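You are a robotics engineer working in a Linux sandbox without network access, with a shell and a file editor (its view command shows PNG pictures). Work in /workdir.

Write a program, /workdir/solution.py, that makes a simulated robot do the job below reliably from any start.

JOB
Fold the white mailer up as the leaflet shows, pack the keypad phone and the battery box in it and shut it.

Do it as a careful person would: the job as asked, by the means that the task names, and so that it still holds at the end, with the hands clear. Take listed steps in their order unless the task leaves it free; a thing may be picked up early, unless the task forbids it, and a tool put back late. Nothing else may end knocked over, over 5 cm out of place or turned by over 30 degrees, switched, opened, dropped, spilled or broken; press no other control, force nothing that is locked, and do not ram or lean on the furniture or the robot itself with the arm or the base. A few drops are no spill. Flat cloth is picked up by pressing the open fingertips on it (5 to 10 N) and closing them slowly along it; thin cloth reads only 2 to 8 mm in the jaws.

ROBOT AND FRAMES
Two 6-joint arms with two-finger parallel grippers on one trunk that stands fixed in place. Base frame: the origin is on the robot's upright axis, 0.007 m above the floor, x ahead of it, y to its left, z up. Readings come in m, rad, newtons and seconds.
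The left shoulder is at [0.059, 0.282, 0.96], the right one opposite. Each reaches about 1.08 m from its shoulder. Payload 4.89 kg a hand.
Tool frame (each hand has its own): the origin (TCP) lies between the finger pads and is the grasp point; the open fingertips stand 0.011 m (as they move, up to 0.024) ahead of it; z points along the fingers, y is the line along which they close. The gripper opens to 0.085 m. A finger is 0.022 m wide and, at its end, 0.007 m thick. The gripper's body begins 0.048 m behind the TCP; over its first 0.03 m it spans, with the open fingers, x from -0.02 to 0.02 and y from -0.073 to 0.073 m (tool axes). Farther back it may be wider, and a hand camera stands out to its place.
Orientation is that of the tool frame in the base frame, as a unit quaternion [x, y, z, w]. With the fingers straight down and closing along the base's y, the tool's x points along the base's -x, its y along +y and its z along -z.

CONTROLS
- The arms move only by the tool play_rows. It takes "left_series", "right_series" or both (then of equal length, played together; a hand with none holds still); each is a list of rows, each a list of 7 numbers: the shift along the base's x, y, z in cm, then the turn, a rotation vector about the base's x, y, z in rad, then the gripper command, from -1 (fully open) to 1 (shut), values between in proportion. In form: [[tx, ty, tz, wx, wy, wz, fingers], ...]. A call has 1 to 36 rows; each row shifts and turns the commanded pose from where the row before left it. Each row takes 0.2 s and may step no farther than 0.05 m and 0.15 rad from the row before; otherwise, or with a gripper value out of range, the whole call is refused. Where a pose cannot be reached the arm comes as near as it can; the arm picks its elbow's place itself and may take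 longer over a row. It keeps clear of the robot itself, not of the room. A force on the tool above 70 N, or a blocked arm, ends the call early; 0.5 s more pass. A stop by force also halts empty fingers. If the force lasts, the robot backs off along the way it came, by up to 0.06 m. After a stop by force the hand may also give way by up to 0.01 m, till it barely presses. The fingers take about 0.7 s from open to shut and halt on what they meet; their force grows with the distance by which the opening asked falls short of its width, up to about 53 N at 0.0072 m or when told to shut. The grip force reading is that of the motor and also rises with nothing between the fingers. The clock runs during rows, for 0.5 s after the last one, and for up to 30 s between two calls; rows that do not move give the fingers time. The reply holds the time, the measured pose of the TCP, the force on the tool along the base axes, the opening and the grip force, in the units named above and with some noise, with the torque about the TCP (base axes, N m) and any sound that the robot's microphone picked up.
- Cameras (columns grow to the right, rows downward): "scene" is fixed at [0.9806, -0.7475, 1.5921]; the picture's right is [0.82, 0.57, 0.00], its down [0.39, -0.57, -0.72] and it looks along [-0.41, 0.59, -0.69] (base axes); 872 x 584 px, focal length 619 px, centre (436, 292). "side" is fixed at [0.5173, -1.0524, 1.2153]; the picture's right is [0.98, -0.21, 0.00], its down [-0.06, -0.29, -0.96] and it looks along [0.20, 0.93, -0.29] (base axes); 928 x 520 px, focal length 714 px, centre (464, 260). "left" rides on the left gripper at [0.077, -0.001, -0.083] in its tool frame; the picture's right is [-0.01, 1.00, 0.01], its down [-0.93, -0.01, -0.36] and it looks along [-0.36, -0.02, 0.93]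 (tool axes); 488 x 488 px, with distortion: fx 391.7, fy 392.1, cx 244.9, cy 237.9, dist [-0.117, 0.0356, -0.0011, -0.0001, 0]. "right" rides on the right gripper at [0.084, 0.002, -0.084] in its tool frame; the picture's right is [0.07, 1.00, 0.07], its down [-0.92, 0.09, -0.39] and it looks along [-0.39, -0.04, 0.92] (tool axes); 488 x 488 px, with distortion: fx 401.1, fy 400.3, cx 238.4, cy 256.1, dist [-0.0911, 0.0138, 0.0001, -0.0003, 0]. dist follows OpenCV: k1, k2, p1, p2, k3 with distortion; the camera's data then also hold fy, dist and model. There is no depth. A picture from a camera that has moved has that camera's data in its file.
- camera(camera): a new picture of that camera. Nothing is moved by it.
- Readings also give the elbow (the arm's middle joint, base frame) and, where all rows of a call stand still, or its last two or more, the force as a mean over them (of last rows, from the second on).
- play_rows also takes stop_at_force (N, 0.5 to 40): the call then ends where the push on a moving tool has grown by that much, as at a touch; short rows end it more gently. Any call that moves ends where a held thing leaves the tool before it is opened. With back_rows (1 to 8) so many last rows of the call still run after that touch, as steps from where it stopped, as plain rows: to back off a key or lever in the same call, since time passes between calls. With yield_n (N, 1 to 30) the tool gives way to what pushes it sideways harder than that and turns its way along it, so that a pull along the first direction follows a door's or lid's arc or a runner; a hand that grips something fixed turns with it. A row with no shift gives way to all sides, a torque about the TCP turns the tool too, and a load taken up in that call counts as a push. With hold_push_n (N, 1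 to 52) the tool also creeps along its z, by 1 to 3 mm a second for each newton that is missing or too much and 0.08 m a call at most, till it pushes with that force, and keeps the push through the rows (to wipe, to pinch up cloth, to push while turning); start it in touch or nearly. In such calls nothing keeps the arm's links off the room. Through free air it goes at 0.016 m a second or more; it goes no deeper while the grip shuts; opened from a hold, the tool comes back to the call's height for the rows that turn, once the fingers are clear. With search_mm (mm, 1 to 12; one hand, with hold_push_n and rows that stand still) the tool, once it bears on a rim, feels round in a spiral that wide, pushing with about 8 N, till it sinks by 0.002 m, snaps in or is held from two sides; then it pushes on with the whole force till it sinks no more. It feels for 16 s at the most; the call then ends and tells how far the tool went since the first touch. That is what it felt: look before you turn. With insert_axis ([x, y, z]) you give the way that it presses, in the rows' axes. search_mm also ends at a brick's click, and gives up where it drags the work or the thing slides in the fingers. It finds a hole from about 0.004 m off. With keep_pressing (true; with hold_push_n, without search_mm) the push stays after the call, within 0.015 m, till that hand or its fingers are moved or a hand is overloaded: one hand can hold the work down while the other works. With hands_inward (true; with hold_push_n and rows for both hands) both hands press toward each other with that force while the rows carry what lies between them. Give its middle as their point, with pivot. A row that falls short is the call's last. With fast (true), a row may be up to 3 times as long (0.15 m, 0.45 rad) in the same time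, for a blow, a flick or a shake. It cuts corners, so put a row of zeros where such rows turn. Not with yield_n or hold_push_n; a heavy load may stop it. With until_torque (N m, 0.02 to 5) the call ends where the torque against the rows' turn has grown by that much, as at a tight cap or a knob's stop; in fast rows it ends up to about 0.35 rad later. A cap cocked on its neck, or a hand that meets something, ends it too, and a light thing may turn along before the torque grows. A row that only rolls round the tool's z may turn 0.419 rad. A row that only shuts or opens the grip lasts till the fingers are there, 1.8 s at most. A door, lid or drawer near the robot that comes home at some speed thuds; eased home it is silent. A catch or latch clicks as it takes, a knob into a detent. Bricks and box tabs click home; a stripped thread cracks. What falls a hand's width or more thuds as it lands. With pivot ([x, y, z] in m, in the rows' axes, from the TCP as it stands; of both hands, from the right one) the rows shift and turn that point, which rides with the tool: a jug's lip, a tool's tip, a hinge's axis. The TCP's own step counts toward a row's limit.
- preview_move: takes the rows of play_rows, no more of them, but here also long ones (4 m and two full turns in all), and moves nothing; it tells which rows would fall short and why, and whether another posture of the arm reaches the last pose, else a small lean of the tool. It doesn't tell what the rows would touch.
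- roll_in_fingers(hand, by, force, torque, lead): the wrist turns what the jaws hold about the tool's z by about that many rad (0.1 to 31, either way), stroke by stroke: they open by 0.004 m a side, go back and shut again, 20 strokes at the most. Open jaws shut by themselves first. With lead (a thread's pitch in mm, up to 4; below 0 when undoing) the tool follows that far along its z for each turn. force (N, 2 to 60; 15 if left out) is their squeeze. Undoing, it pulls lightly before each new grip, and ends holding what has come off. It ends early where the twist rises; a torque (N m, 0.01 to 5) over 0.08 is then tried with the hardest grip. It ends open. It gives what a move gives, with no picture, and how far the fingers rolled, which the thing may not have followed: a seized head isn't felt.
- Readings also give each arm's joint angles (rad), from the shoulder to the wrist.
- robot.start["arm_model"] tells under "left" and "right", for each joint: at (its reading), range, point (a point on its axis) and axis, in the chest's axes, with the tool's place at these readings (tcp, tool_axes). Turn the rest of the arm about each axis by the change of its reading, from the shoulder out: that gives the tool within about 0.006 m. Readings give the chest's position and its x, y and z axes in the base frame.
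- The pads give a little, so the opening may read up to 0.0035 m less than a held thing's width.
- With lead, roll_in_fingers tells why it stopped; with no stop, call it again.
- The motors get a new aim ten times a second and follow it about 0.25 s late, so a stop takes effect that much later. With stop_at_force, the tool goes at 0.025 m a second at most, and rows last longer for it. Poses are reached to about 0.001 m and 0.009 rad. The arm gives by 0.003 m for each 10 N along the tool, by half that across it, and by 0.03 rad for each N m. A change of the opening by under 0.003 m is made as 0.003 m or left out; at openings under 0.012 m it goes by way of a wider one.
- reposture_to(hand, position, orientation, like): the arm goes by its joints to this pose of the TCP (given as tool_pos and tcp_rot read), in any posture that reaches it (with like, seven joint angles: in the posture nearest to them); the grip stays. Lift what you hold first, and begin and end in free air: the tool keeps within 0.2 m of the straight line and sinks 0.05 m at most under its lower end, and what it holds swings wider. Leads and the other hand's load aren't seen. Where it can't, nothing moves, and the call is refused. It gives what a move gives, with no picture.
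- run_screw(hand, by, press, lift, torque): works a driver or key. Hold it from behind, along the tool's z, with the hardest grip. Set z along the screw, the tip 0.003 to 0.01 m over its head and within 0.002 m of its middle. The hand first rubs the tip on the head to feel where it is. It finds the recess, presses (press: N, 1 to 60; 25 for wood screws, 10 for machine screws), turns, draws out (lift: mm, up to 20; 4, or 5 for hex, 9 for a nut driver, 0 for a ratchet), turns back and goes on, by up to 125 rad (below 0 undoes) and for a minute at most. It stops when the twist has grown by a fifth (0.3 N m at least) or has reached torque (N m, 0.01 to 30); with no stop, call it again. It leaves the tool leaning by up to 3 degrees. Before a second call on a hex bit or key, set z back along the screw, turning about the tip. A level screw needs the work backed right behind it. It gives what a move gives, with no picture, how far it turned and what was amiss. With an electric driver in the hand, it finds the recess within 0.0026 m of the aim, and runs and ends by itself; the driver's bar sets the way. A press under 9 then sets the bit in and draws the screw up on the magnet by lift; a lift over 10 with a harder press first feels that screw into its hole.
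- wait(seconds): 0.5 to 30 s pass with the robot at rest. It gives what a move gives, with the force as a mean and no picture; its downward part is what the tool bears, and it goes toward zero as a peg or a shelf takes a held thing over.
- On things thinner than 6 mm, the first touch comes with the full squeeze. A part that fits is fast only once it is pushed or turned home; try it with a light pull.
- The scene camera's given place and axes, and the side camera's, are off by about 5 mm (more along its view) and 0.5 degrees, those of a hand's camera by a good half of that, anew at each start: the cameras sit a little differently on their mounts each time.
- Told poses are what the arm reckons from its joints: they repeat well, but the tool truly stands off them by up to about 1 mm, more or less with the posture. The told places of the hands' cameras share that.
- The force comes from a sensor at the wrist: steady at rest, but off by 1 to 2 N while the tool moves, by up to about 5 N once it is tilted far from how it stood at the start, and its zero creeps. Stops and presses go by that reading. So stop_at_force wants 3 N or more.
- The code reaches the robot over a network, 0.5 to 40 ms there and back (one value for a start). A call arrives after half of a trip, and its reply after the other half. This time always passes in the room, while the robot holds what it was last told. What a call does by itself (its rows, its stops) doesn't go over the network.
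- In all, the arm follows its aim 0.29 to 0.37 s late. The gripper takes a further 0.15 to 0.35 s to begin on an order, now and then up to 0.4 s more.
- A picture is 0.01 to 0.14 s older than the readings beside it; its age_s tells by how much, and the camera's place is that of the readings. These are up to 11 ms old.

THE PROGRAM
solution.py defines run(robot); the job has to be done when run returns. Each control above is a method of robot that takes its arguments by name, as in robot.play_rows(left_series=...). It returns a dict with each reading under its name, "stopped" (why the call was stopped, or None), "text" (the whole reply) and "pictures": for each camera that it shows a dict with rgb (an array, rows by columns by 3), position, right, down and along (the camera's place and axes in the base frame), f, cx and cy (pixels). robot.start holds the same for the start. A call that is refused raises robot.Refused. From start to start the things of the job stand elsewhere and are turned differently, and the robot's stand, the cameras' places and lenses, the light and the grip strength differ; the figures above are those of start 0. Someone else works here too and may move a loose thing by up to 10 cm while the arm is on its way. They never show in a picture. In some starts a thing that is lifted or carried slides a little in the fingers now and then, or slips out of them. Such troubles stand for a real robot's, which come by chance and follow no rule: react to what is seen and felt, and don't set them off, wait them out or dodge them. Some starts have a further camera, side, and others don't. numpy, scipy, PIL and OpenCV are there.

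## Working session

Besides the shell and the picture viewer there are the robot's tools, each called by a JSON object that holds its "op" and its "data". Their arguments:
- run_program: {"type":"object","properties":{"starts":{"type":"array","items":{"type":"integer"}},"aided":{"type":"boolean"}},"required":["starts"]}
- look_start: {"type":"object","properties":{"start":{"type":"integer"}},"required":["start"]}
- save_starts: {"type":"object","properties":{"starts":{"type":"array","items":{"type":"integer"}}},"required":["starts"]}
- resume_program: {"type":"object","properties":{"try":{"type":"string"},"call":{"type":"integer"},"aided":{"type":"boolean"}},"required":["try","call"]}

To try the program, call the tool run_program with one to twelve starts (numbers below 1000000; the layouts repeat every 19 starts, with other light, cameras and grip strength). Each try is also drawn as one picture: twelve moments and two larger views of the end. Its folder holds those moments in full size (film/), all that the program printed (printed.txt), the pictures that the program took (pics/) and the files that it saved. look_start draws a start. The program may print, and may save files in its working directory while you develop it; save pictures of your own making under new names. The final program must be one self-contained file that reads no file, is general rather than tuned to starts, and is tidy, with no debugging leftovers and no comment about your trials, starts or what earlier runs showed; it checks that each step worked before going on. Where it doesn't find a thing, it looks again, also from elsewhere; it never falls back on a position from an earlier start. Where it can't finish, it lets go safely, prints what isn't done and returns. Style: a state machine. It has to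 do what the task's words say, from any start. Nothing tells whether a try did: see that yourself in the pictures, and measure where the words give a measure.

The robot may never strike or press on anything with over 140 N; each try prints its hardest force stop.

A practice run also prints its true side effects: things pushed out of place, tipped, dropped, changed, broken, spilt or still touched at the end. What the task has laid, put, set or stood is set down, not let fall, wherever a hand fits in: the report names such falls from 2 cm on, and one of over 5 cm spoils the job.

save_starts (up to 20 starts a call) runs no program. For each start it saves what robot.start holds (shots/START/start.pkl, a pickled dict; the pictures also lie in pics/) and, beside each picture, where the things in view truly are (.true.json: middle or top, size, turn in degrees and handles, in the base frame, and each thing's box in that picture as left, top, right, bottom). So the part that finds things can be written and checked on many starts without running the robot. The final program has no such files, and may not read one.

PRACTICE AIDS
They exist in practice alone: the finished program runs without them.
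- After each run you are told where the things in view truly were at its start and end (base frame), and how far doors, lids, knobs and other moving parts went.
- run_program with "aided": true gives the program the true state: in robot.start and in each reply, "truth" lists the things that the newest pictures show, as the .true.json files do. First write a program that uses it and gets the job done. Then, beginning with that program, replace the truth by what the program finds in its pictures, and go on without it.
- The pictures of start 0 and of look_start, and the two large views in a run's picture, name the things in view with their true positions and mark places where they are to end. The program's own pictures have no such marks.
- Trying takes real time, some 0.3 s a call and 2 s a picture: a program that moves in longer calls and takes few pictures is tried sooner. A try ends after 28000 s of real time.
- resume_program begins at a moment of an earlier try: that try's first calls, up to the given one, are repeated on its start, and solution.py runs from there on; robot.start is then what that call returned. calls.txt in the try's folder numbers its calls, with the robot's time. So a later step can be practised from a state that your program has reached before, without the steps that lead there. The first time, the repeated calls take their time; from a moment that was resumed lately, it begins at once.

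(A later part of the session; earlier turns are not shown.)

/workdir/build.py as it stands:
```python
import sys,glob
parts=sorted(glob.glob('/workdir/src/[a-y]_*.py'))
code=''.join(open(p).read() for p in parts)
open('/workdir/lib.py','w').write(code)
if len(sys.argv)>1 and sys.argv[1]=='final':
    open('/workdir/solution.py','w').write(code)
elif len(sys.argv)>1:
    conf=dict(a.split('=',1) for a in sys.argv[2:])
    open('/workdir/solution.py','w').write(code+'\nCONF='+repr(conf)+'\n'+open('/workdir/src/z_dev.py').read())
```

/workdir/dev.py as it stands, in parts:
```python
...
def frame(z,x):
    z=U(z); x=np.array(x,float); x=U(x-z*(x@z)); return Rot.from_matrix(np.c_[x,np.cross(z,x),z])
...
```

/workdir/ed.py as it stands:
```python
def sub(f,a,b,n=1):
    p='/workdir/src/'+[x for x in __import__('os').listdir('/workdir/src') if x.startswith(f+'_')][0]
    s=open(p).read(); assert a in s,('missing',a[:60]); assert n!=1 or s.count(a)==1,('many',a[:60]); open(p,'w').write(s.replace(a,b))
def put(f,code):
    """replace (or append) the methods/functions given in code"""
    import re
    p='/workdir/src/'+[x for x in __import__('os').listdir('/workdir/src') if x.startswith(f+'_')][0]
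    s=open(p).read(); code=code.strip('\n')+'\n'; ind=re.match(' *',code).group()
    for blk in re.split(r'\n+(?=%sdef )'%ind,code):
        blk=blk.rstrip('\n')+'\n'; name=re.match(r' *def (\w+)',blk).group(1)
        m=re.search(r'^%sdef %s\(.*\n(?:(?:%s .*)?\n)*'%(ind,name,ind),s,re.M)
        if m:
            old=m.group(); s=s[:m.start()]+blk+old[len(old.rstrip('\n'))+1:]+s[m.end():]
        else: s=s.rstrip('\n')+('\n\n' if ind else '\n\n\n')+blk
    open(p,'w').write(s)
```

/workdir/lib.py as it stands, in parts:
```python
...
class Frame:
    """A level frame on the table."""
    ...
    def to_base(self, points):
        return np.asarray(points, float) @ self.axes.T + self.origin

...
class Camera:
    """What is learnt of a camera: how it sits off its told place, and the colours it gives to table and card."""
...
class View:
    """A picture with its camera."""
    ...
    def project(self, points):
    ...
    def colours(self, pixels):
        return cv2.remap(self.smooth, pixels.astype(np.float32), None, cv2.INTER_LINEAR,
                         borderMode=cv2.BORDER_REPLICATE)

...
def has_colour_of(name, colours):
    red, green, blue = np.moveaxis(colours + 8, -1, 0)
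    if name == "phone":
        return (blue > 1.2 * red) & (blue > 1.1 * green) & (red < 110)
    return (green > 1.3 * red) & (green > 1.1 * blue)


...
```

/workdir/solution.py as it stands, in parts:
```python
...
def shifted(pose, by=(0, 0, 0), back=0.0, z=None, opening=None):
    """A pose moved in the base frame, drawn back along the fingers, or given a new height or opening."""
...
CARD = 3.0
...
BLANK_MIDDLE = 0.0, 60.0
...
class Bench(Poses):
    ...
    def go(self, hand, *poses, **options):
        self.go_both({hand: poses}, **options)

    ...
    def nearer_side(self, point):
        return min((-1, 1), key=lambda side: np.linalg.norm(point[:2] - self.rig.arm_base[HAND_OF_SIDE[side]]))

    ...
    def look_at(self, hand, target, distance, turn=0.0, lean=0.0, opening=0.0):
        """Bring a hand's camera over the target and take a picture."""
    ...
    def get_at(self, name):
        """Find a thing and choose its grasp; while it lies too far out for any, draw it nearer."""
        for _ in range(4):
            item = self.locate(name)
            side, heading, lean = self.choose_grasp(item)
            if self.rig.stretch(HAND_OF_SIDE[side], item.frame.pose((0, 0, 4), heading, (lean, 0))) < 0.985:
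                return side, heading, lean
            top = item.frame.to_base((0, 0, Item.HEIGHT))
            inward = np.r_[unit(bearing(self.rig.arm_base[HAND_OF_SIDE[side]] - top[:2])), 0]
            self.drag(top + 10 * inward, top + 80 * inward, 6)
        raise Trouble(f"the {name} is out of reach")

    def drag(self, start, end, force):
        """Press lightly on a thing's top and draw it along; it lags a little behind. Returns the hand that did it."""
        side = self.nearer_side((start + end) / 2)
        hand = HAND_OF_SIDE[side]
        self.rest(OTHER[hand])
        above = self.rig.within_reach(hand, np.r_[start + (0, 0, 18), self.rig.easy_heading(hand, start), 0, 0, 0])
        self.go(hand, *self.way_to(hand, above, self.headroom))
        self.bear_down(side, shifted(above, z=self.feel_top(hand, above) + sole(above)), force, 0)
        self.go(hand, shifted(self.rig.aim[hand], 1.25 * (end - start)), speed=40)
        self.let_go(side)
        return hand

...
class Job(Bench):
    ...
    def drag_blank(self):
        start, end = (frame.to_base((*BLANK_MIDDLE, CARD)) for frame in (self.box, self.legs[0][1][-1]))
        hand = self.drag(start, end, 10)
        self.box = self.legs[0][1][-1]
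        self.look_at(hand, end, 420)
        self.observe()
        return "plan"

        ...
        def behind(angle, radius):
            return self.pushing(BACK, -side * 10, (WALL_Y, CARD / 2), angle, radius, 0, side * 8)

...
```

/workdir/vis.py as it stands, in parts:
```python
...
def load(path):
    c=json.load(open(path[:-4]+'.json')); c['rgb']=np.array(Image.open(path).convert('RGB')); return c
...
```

{"op": "run_program", "data": {"starts": [136,117,41,138], "aided": true}}

```text
start 136: the program ran to its end; ended at 1027 s after 499 calls; force stops 0; side effects: none; picture: runs/089_start136/film.png
truly, at the start (base frame, m): white mailer middle [0.553, -0.416, 0.745], turned 114.0 degrees; keypad phone middle [0.547, -0.746, 0.752], turned -49.0 degrees; white mailer inside top [0.55, -0.418, 0.747], turned 114.0 degrees; battery box middle [0.386, -0.04, 0.753], turned -178.0 degrees; white mailer left lid wing middle [0.443, -0.577, 0.745], turned to 0.0 degrees (shut 90.0, open 0.0); white mailer tuck flap middle [0.33, -0.514, 0.745], turned to -0.0 degrees (shut 90.0, open 0.0); white mailer right inner wall middle [0.478, -0.244, 0.745], turned to 0.0 degrees (shut 90.0, open 0.0); case lid middle [0.522, -1.007, 0.762], turned -83.0 degrees; white mailer right front ear middle [0.583, -0.279, 0.745], turned to -0.0 degrees (shut 90.0, open 0.0); white mailer right wall top middle [0.491, -0.273, 0.745], turned to 0.0 degrees (shut 90.0, open 0.0); white mailer left back ear middle [0.523, -0.553, 0.745], turned to 0.0 degrees (shut 90.0, open 0.0); white mailer right outer wall middle [0.504, -0.303, 0.745], turned to -0.0 degrees (shut 90.0, open 0.0); white mailer lid middle [0.402, -0.482, 0.745], turned to -0.0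 degrees (shut 90.0, open 0.0); light switch rocker middle [0.945, -0.063, 1.196], turned to 7.0 degrees (shut -7.0, open 7.0); white mailer right back ear middle [0.432, -0.345, 0.745], turned to 0.0 degrees (shut 90.0, open 0.0); white mailer left inner wall middle [0.629, -0.588, 0.745], turned to 0.0 degrees (shut 90.0, open 0.0)
truly, at the end (base frame, m): white mailer right wall top middle [0.578, -0.132, 0.804], turned to 93.3 degrees (shut 90.0, open 0.0); white mailer left wall top middle [0.508, 0.034, 0.804], turned to 92.7 degrees (shut 90.0, open 0.0); white mailer right outer wall middle [0.579, -0.135, 0.775], turned to 89.5 degrees (shut 90.0, open 0.0); white mailer left outer wall middle [0.507, 0.037, 0.775], turned to 89.5 degrees (shut 90.0, open 0.0); white mailer right lid wing middle [0.575, -0.123, 0.78], turned to 94.3 degrees (shut 90.0, open 0.0); white mailer left lid wing middle [0.513, 0.026, 0.78], turned to 93.8 degrees (shut 90.0, open 0.0); white mailer right inner wall middle [0.576, -0.129, 0.775], turned to 86.0 degrees (shut 90.0, open 0.0); white mailer left inner wall middle [0.51, 0.031, 0.775], turned to 86.6 degrees (shut 90.0, open 0.0); white mailer lid middle [0.543, -0.049, 0.802], turned to 91.5 degrees (shut 90.0, open 0.0); white mailer front wall middle [0.493, -0.07, 0.774], turned to 89.3 degrees (shut 90.0, open 0.0); white mailer tuck flap middle [0.496, -0.069, 0.773], turned to 88.1 degrees (shut 90.0, open 0.0); leaflet middle [0.862, -0.317, 0.876], turned -84.0 degrees; white mailer back wall middle [0.592, -0.028, 0.775], turned to 91.1 degrees (shut 90.0, open 0.0); light switch rocker middle [0.945, -0.063, 1.196], turned to 7.0 degrees (shut -7.0, open 7.0)
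truly, parts that move: white mailer left lid wing turns from 90 (shut) to 0 (open) degrees: 0 at the start, 0 to 162.4 on the way, 93.8 at the end; white mailer tuck flap turns from 90 (shut) to 0 (open) degrees: -0 at the start, -0.4 to 121.8 on the way, 88.1 at the end; white mailer right inner wall turns from 90 (shut) to 0 (open) degrees: 0 at the start, 0 to 107.6 on the way, 86 at the end; white mailer right front ear turns from 90 (shut) to 0 (open) degrees: -0 at the start, -24.6 to 161.1 on the way, 89.5 at the end; white mailer right wall top turns from 90 (shut) to 0 (open) degrees: 0 at the start, 0 to 99.2 on the way, 93.3 at the end; white mailer left back ear turns from 90 (shut) to 0 (open) degrees: 0 at the start, -16.3 to 160.2 on the way, 89.5 at the end; white mailer right outer wall turns from 90 (shut) to 0 (open) degrees: -0 at the start, -0.1 to 90.5 on the way, 89.5 at the end; white mailer lid turns from 90 (shut) to 0 (open) degrees: -0 at the start, -43.6 to 91.5 on the way, 91.5 at the end

start 117: the program ran to its end; ended at 1012 s after 498 calls; force stops 0; side effects: none; picture: runs/089_start117/film.png
truly, at the start (base frame, m): white mailer middle [0.553, -0.416, 0.745], turned 114.0 degrees; keypad phone middle [0.547, -0.746, 0.752], turned -49.0 degrees; white mailer inside top [0.55, -0.418, 0.747], turned 114.0 degrees; battery box middle [0.386, -0.04, 0.753], turned -178.0 degrees; white mailer right inner wall middle [0.478, -0.244, 0.745], turned to 0.0 degrees (shut 90.0, open 0.0); white mailer right wall top middle [0.491, -0.273, 0.745], turned to 0.0 degrees (shut 90.0, open 0.0); white mailer left back ear middle [0.523, -0.553, 0.745], turned to 0.0 degrees (shut 90.0, open 0.0); white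 mailer back wall middle [0.477, -0.45, 0.745], turned to -0.0 degrees (shut 90.0, open 0.0); white mailer left lid wing middle [0.443, -0.577, 0.745], turned to 0.0 degrees (shut 90.0, open 0.0); white mailer lid middle [0.402, -0.482, 0.745], turned to -0.0 degrees (shut 90.0, open 0.0); white mailer right outer wall middle [0.504, -0.303, 0.745], turned to -0.0 degrees (shut 90.0, open 0.0); white mailer left outer wall middle [0.602, -0.529, 0.745], turned to -0.0 degrees (shut 90.0, open 0.0); white mailer right front ear middle [0.583, -0.279, 0.745], turned to -0.0 degrees (shut 90.0, open 0.0); white mailer left wall top middle [0.616, -0.559, 0.745], turned to 0.0 degrees (shut 90.0, open 0.0); white mailer left inner wall middle [0.629, -0.588, 0.745], turned to 0.0 degrees (shut 90.0, open 0.0); white mailer tuck flap middle [0.33, -0.514, 0.745], turned to -0.0 degrees (shut 90.0, open 0.0)
truly, at the end (base frame, m): white mailer right wall top middle [0.55, -0.144, 0.804], turned to 93.1 degrees (shut 90.0, open 0.0); white mailer left wall top middle [0.478, 0.021, 0.804], turned to 92.7 degrees (shut 90.0, open 0.0); white mailer right outer wall middle [0.551, -0.147, 0.775], turned to 89.5 degrees (shut 90.0, open 0.0); white mailer left outer wall middle [0.477, 0.024, 0.775], turned to 89.5 degrees (shut 90.0, open 0.0); white mailer right lid wing middle [0.547, -0.135, 0.78], turned to 94.4 degrees (shut 90.0, open 0.0); white mailer left lid wing middle [0.483, 0.013, 0.78], turned to 94.3 degrees (shut 90.0, open 0.0); white mailer right inner wall middle [0.549, -0.141, 0.775], turned to 86.2 degrees (shut 90.0, open 0.0); white mailer left inner wall middle [0.48, 0.018, 0.775], turned to 86.6 degrees (shut 90.0, open 0.0); white mailer lid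 middle [0.515, -0.061, 0.802], turned to 91.4 degrees (shut 90.0, open 0.0); white mailer front wall middle [0.464, -0.083, 0.774], turned to 89.3 degrees (shut 90.0, open 0.0); white mailer tuck flap middle [0.467, -0.082, 0.773], turned to 88.2 degrees (shut 90.0, open 0.0); white mailer back wall middle [0.563, -0.04, 0.775], turned to 91.1 degrees (shut 90.0, open 0.0); leaflet middle [0.86, -0.317, 0.876], turned -83.0 degrees
truly, parts that move: white mailer right inner wall turns from 90 (shut) to 0 (open) degrees: 0 at the start, 0 to 100.5 on the way, 86.2 at the end; white mailer right wall top turns from 90 (shut) to 0 (open) degrees: 0 at the start, 0 to 98.2 on the way, 93.1 at the end; white mailer left back ear turns from 90 (shut) to 0 (open) degrees: 0 at the start, -20.6 to 160.1 on the way, 89.5 at the end; white mailer back wall turns from 90 (shut) to 0 (open) degrees: -0 at the start, -0 to 145.3 on the way, 91.1 at the end; white mailer left lid wing turns from 90 (shut) to 0 (open) degrees: 0 at the start, 0 to 162.5 on the way, 94.3 at the end; white mailer lid turns from 90 (shut) to 0 (open) degrees: -0 at the start, -44.2 to 91.4 on the way, 91.4 at the end; white mailer right outer wall turns from 90 (shut) to 0 (open) degrees: -0 at the start, -0.1 to 90.5 on the way, 89.5 at the end; white mailer left outer wall turns from 90 (shut) to 0 (open) degrees: -0 at the start, -0.1 to 90.5 on the way, 89.5 at the end

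start 41: the program ran to its end; ended at 978 s after 488 calls; force stops 0; side effects: none; picture: runs/089_start41/film.png
truly, at the start (base frame, m): white mailer middle [0.553, -0.416, 0.745], turned 114.0 degrees; keypad phone middle [0.547, -0.746, 0.752], turned -49.0 degrees; white mailer inside top [0.55, -0.418, 0.747], turned 114.0 degrees; battery box middle [0.386, -0.04, 0.753], turned -178.0 degrees; white mailer right inner wall middle [0.478, -0.244, 0.745], turned to 0.0 degrees (shut 90.0, open 0.0); white mailer right front ear middle [0.583, -0.279, 0.745], turned to -0.0 degrees (shut 90.0, open 0.0); white mailer right wall top middle [0.491, -0.273, 0.745], turned to 0.0 degrees (shut 90.0, open 0.0); white mailer left lid wing middle [0.443, -0.577, 0.745], turned to 0.0 degrees (shut 90.0, open 0.0); white mailer right outer wall middle [0.504, -0.303, 0.745], turned to -0.0 degrees (shut 90.0, open 0.0); light switch rocker middle [0.945, -0.063, 1.196], turned to 7.0 degrees (shut -7.0, open 7.0); white mailer tuck flap middle [0.33, -0.514, 0.745], turned to -0.0 degrees (shut 90.0, open 0.0); case lid middle [0.522, -1.007, 0.762], turned -83.0 degrees
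truly, at the end (base frame, m): white mailer right wall top middle [0.572, -0.138, 0.804], turned to 92.8 degrees (shut 90.0, open 0.0); white mailer left wall top middle [0.498, 0.027, 0.804], turned to 92.4 degrees (shut 90.0, open 0.0); white mailer right outer wall middle [0.573, -0.141, 0.775], turned to 89.5 degrees (shut 90.0, open 0.0); white mailer right lid wing middle [0.569, -0.129, 0.78], turned to 93.7 degrees (shut 90.0, open 0.0); white mailer left outer wall middle [0.497, 0.03, 0.775], turned to 89.5 degrees (shut 90.0, open 0.0); white mailer left lid wing middle [0.503, 0.018, 0.78], turned to 94.1 degrees (shut 90.0, open 0.0); white mailer right inner wall middle [0.57, -0.134, 0.775], turned to 86.5 degrees (shut 90.0, open 0.0); white mailer left inner wall middle [0.5, 0.023, 0.775], turned to 86.9 degrees (shut 90.0, open 0.0); white mailer lid middle [0.535, -0.055, 0.802], turned to 91.5 degrees (shut 90.0, open 0.0); white mailer front wall middle [0.485, -0.078, 0.774], turned to 89.4 degrees (shut 90.0, open 0.0); white mailer tuck flap middle [0.488, -0.076, 0.773], turned to 88.1 degrees (shut 90.0, open 0.0); leaflet middle [0.86, -0.317, 0.876], turned -83.0 degrees; white mailer back wall middle [0.584, -0.034, 0.775], turned to 91.1 degrees (shut 90.0, open 0.0); light switch rocker middle [0.945, -0.063, 1.196], turned to 7.0 degrees (shut -7.0, open 7.0)
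truly, parts that move: white mailer right inner wall turns from 90 (shut) to 0 (open) degrees: 0 at the start, 0 to 107.1 on the way, 86.5 at the end; white mailer right front ear turns from 90 (shut) to 0 (open) degrees: -0 at the start, -24.1 to 161.8 on the way, 89.5 at the end; white mailer right wall top turns from 90 (shut) to 0 (open) degrees: 0 at the start, 0 to 98.2 on the way, 92.8 at the end; white mailer left lid wing turns from 90 (shut) to 0 (open) degrees: 0 at the start, 0 to 162.4 on the way, 94.1 at the end; white mailer right outer wall turns from 90 (shut) to 0 (open) degrees: -0 at the start, -0.1 to 90.5 on the way, 89.5 at the end; light switch rocker turns from -7 (shut) to 7 (open) degrees: 7 at the start, 7 to 7 on the way, 7 at the end; white mailer tuck flap turns from 90 (shut) to 0 (open) degrees: -0 at the start, -0.5 to 122 on the way, 88.1 at the end; white mailer right lid wing turns from 90 (shut) to 0 (open) degrees: 0 at the start, 0 to 161.8 on the way, 93.7 at the end

start 138: the program ran to its end; ended at 1079 s after 472 calls; force stops 1, the hardest at 70 N; side effects: none; picture: runs/089_start138/film.png
truly, at the start (base frame, m): white mailer middle [0.593, -0.541, 0.732], turned 132.0 degrees; keypad phone middle [0.706, -0.107, 0.739], turned 97.0 degrees; white mailer inside top [0.59, -0.544, 0.733], turned 132.0 degrees; battery box middle [0.815, -0.754, 0.74], turned 47.0 degrees; white mailer right back ear middle [0.456, -0.512, 0.732], turned to 0.0 degrees (shut 90.0, open 0.0); white mailer right wall top middle [0.488, -0.426, 0.732], turned to 0.0 degrees (shut 90.0, open 0.0); white mailer right inner wall middle [0.466, -0.402, 0.732], turned to 0.0 degrees (shut 90.0, open 0.0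); white mailer right lid wing middle [0.401, -0.576, 0.732], turned to 0.0 degrees (shut 90.0, open 0.0); white mailer right outer wall middle [0.51, -0.45, 0.732], turned to -0.0 degrees (shut 90.0, open 0.0); white mailer back wall middle [0.531, -0.597, 0.732], turned to -0.0 degrees (shut 90.0, open 0.0); white mailer right front ear middle [0.577, -0.402, 0.732], turned to -0.0 degrees (shut 90.0, open 0.0); white mailer lid middle [0.471, -0.652, 0.732], turned to -0.0 degrees (shut 90.0, open 0.0); white mailer tuck flap middle [0.413, -0.705, 0.732], turned to -0.0 degrees (shut 90.0, open 0.0); white mailer front wall middle [0.654, -0.485, 0.732], turned to 0.0 degrees (shut 90.0, open 0.0); white mailer left lid wing middle [0.54, -0.729, 0.732], turned to 0.0 degrees (shut 90.0, open 0.0); white mailer left back ear middle [0.609, -0.68, 0.732], turned to 0.0 degrees (shut 90.0, open 0.0)
truly, at the end (base frame, m): white mailer left wall top middle [0.582, -0.074, 0.791], turned to 89.5 degrees (shut 90.0, open 0.0); white mailer right wall top middle [0.633, -0.247, 0.791], turned to 92.6 degrees (shut 90.0, open 0.0); white mailer left outer wall middle [0.581, -0.071, 0.762], turned to 89.5 degrees (shut 90.0, open 0.0); white mailer right outer wall middle [0.634, -0.25, 0.762], turned to 89.5 degrees (shut 90.0, open 0.0); white mailer left lid wing middle [0.586, -0.083, 0.767], turned to 93.5 degrees (shut 90.0, open 0.0); white mailer right lid wing middle [0.631, -0.238, 0.767], turned to 93.4 degrees (shut 90.0, open 0.0); white mailer left inner wall middle [0.583, -0.078, 0.762], turned to 89.8 degrees (shut 90.0, open 0.0); white mailer right inner wall middle [0.632, -0.244, 0.762], turned to 86.7 degrees (shut 90.0, open 0.0); white mailer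 lid middle [0.608, -0.16, 0.789], turned to 91.5 degrees (shut 90.0, open 0.0); white mailer front wall middle [0.555, -0.176, 0.761], turned to 89.4 degrees (shut 90.0, open 0.0); white mailer tuck flap middle [0.558, -0.175, 0.76], turned to 88.1 degrees (shut 90.0, open 0.0); white mailer back wall middle [0.659, -0.146, 0.762], turned to 91.0 degrees (shut 90.0, open 0.0); leaflet middle [0.981, -0.4, 0.863], turned -74.0 degrees
truly, parts that move: white mailer right back ear turns from 90 (shut) to 0 (open) degrees: 0 at the start, -19 to 161.3 on the way, 89.5 at the end; white mailer right wall top turns from 90 (shut) to 0 (open) degrees: 0 at the start, 0 to 98.6 on the way, 92.6 at the end; white mailer right inner wall turns from 90 (shut) to 0 (open) degrees: 0 at the start, 0 to 108.2 on the way, 86.7 at the end; white mailer right lid wing turns from 90 (shut) to 0 (open) degrees: 0 at the start, 0 to 161.3 on the way, 93.4 at the end; white mailer right outer wall turns from 90 (shut) to 0 (open) degrees: -0 at the start, -0.1 to 90.5 on the way, 89.5 at the end; white mailer back wall turns from 90 (shut) to 0 (open) degrees: -0 at the start, -0 to 144.7 on the way, 91 at the end; white mailer right front ear turns from 90 (shut) to 0 (open) degrees: -0 at the start, -25.3 to 160.2 on the way, 89.5 at the end; white mailer lid turns from 90 (shut) to 0 (open) degrees: -0 at the start, -43.7 to 91.5 on the way, 91.5 at the end
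```

```bash
cd /workdir && for d in $(ls -d runs/*|tail -4); do echo "## $d"; grep "^> plan\|^> LEAF\|^[a-z_]*: \|^The\|^Not\|!!" $d/log.txt | cut -c1-170; done
```

```text
## runs/089_start117
> plan [ 552.2 -416.2  742.7] 114 ('battery box',) ['c22', 'c11', 'c12', 'd9'] [512. -56.] -66
> plan [ 552.2 -416.2  742.7] 114 () ['c22', 'c11', 'c12', 'd9'] [512. -56.] -66
> plan [ 550.1 -156.   742.7] 54 () ['c11', 'c12', 'd8'] [510. -76.] -66
> plan [ 488.5 -154.7  742.7] 2 () ['c12', 'd8'] [508. -75.] -66
> plan [ 447.2 -154.9  742.7] -66 () ['d8'] [507. -75.] -66
> plan [507.1 -82.2 742.7] -66 () ['d2'] [507. -62.] -66
> plan [508.7 -64.6 742.7] -66 () [] [509. -65.] -66
> obs sup 0.94 3.5s err [ 0.3 -0.7] 0.4 L=85/87 T=107/92!! battery box phone
> LEAF(860,-317 -83) 491
The mailer is folded, packed and shut.
## runs/089_start136
> plan [ 554.  -414.6  742.4] 114 ('battery box',) ['c22', 'c11', 'c12', 'd9'] [514. -55.] -66
> plan [ 554.  -414.6  742.4] 114 () ['c22', 'c11', 'c12', 'd9'] [514. -55.] -66
> plan [ 554.5 -152.8  742.4] 54 () ['c11', 'c12', 'd10'] [534. -53.] -66
> plan [ 494.3 -151.4  742.4] 2 () ['c12', 'd10'] [534. -51.] -66
> plan [ 454.4 -149.6  742.4] -66 () ['d10'] [534. -50.] -66
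> plan [533.3 -51.2 742.4] -67 () [] [533. -51.] -67
pack: the phone has been moved
> LEAF(862,-317 -84) 456
> obs sup 0.85 7.0s err [-0.4  0.1] -0.3 L=-19/-18 T=69/54!! battery box phone
> obs sup 0.93 3.4s err [-0.4 -0.5] -0.3 L=82/86 T=108/93!! battery box phone
The mailer is folded, packed and shut.
## runs/089_start138
> plan [ 593.4 -543.6  729.2] 132 ('phone',) ['d5', 'c25', 'c30', 'd7'] [ 593. -144.] -85
> LEAF(981,-400 -74) 19
> plan [ 593.4 -543.6  729.2] 132 () ['d5', 'c25', 'c30', 'd7'] [ 593. -144.] -85
> plan [ 597.2 -470.7  729.2] 131 () ['c24', 'c36', 'd5'] [ 597. -151.] -79
> plan [ 618.  -154.3  729.2] 176 () ['c29', 'd6'] [ 598. -154.] -79
> plan [ 539.  -195.7  729.2] -80 () ['d6'] [ 599. -156.] -80
> plan [ 597.6 -160.6  729.2] -78 () [] [ 598. -161.] -78
fold_front: a hand did not get through: stopped in row 11 (left hand): the force on the tool passed its limit at 70 N (the readings are from after the stop); the commande
> obs sup 0.96 3.5s err [-0.4 -0.9] 0.3 L=88/87 T=108/92!! phone battery box
The mailer is folded, packed and shut.
## runs/089_start41
> plan [ 552.2 -413.4  742.7] 114 ('battery box',) ['c22', 'c11', 'c12', 'd9'] [512. -53.] -66
> plan [ 552.2 -413.4  742.7] 114 () ['c22', 'c11', 'c12', 'd9'] [512. -53.] -66
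> plan [ 550.9 -150.5  742.7] 54 () ['c11', 'c12', 'd8'] [511. -71.] -66
> plan [ 488.5 -148.4  742.7] 2 () ['c12', 'd8'] [509. -68.] -66
> plan [ 446.4 -147.3  742.7] -66 () ['d8'] [506. -67.] -66
> plan [505.1 -74.6 742.7] -65 () ['d3'] [525. -55.] -65
> plan [524.  -56.5 742.7] -65 () [] [524. -57.] -65
> LEAF(860,-317 -83) 431
> obs sup 0.89 7.1s err [-0.5 -0.1] 0.4 L=-19/-18 T=71/54!! phone battery box
> obs sup 0.95 3.5s err [-0.6 -0.9] 0.2 L=85/86 T=108/94!! phone battery box
The mailer is folded, packed and shut.
```

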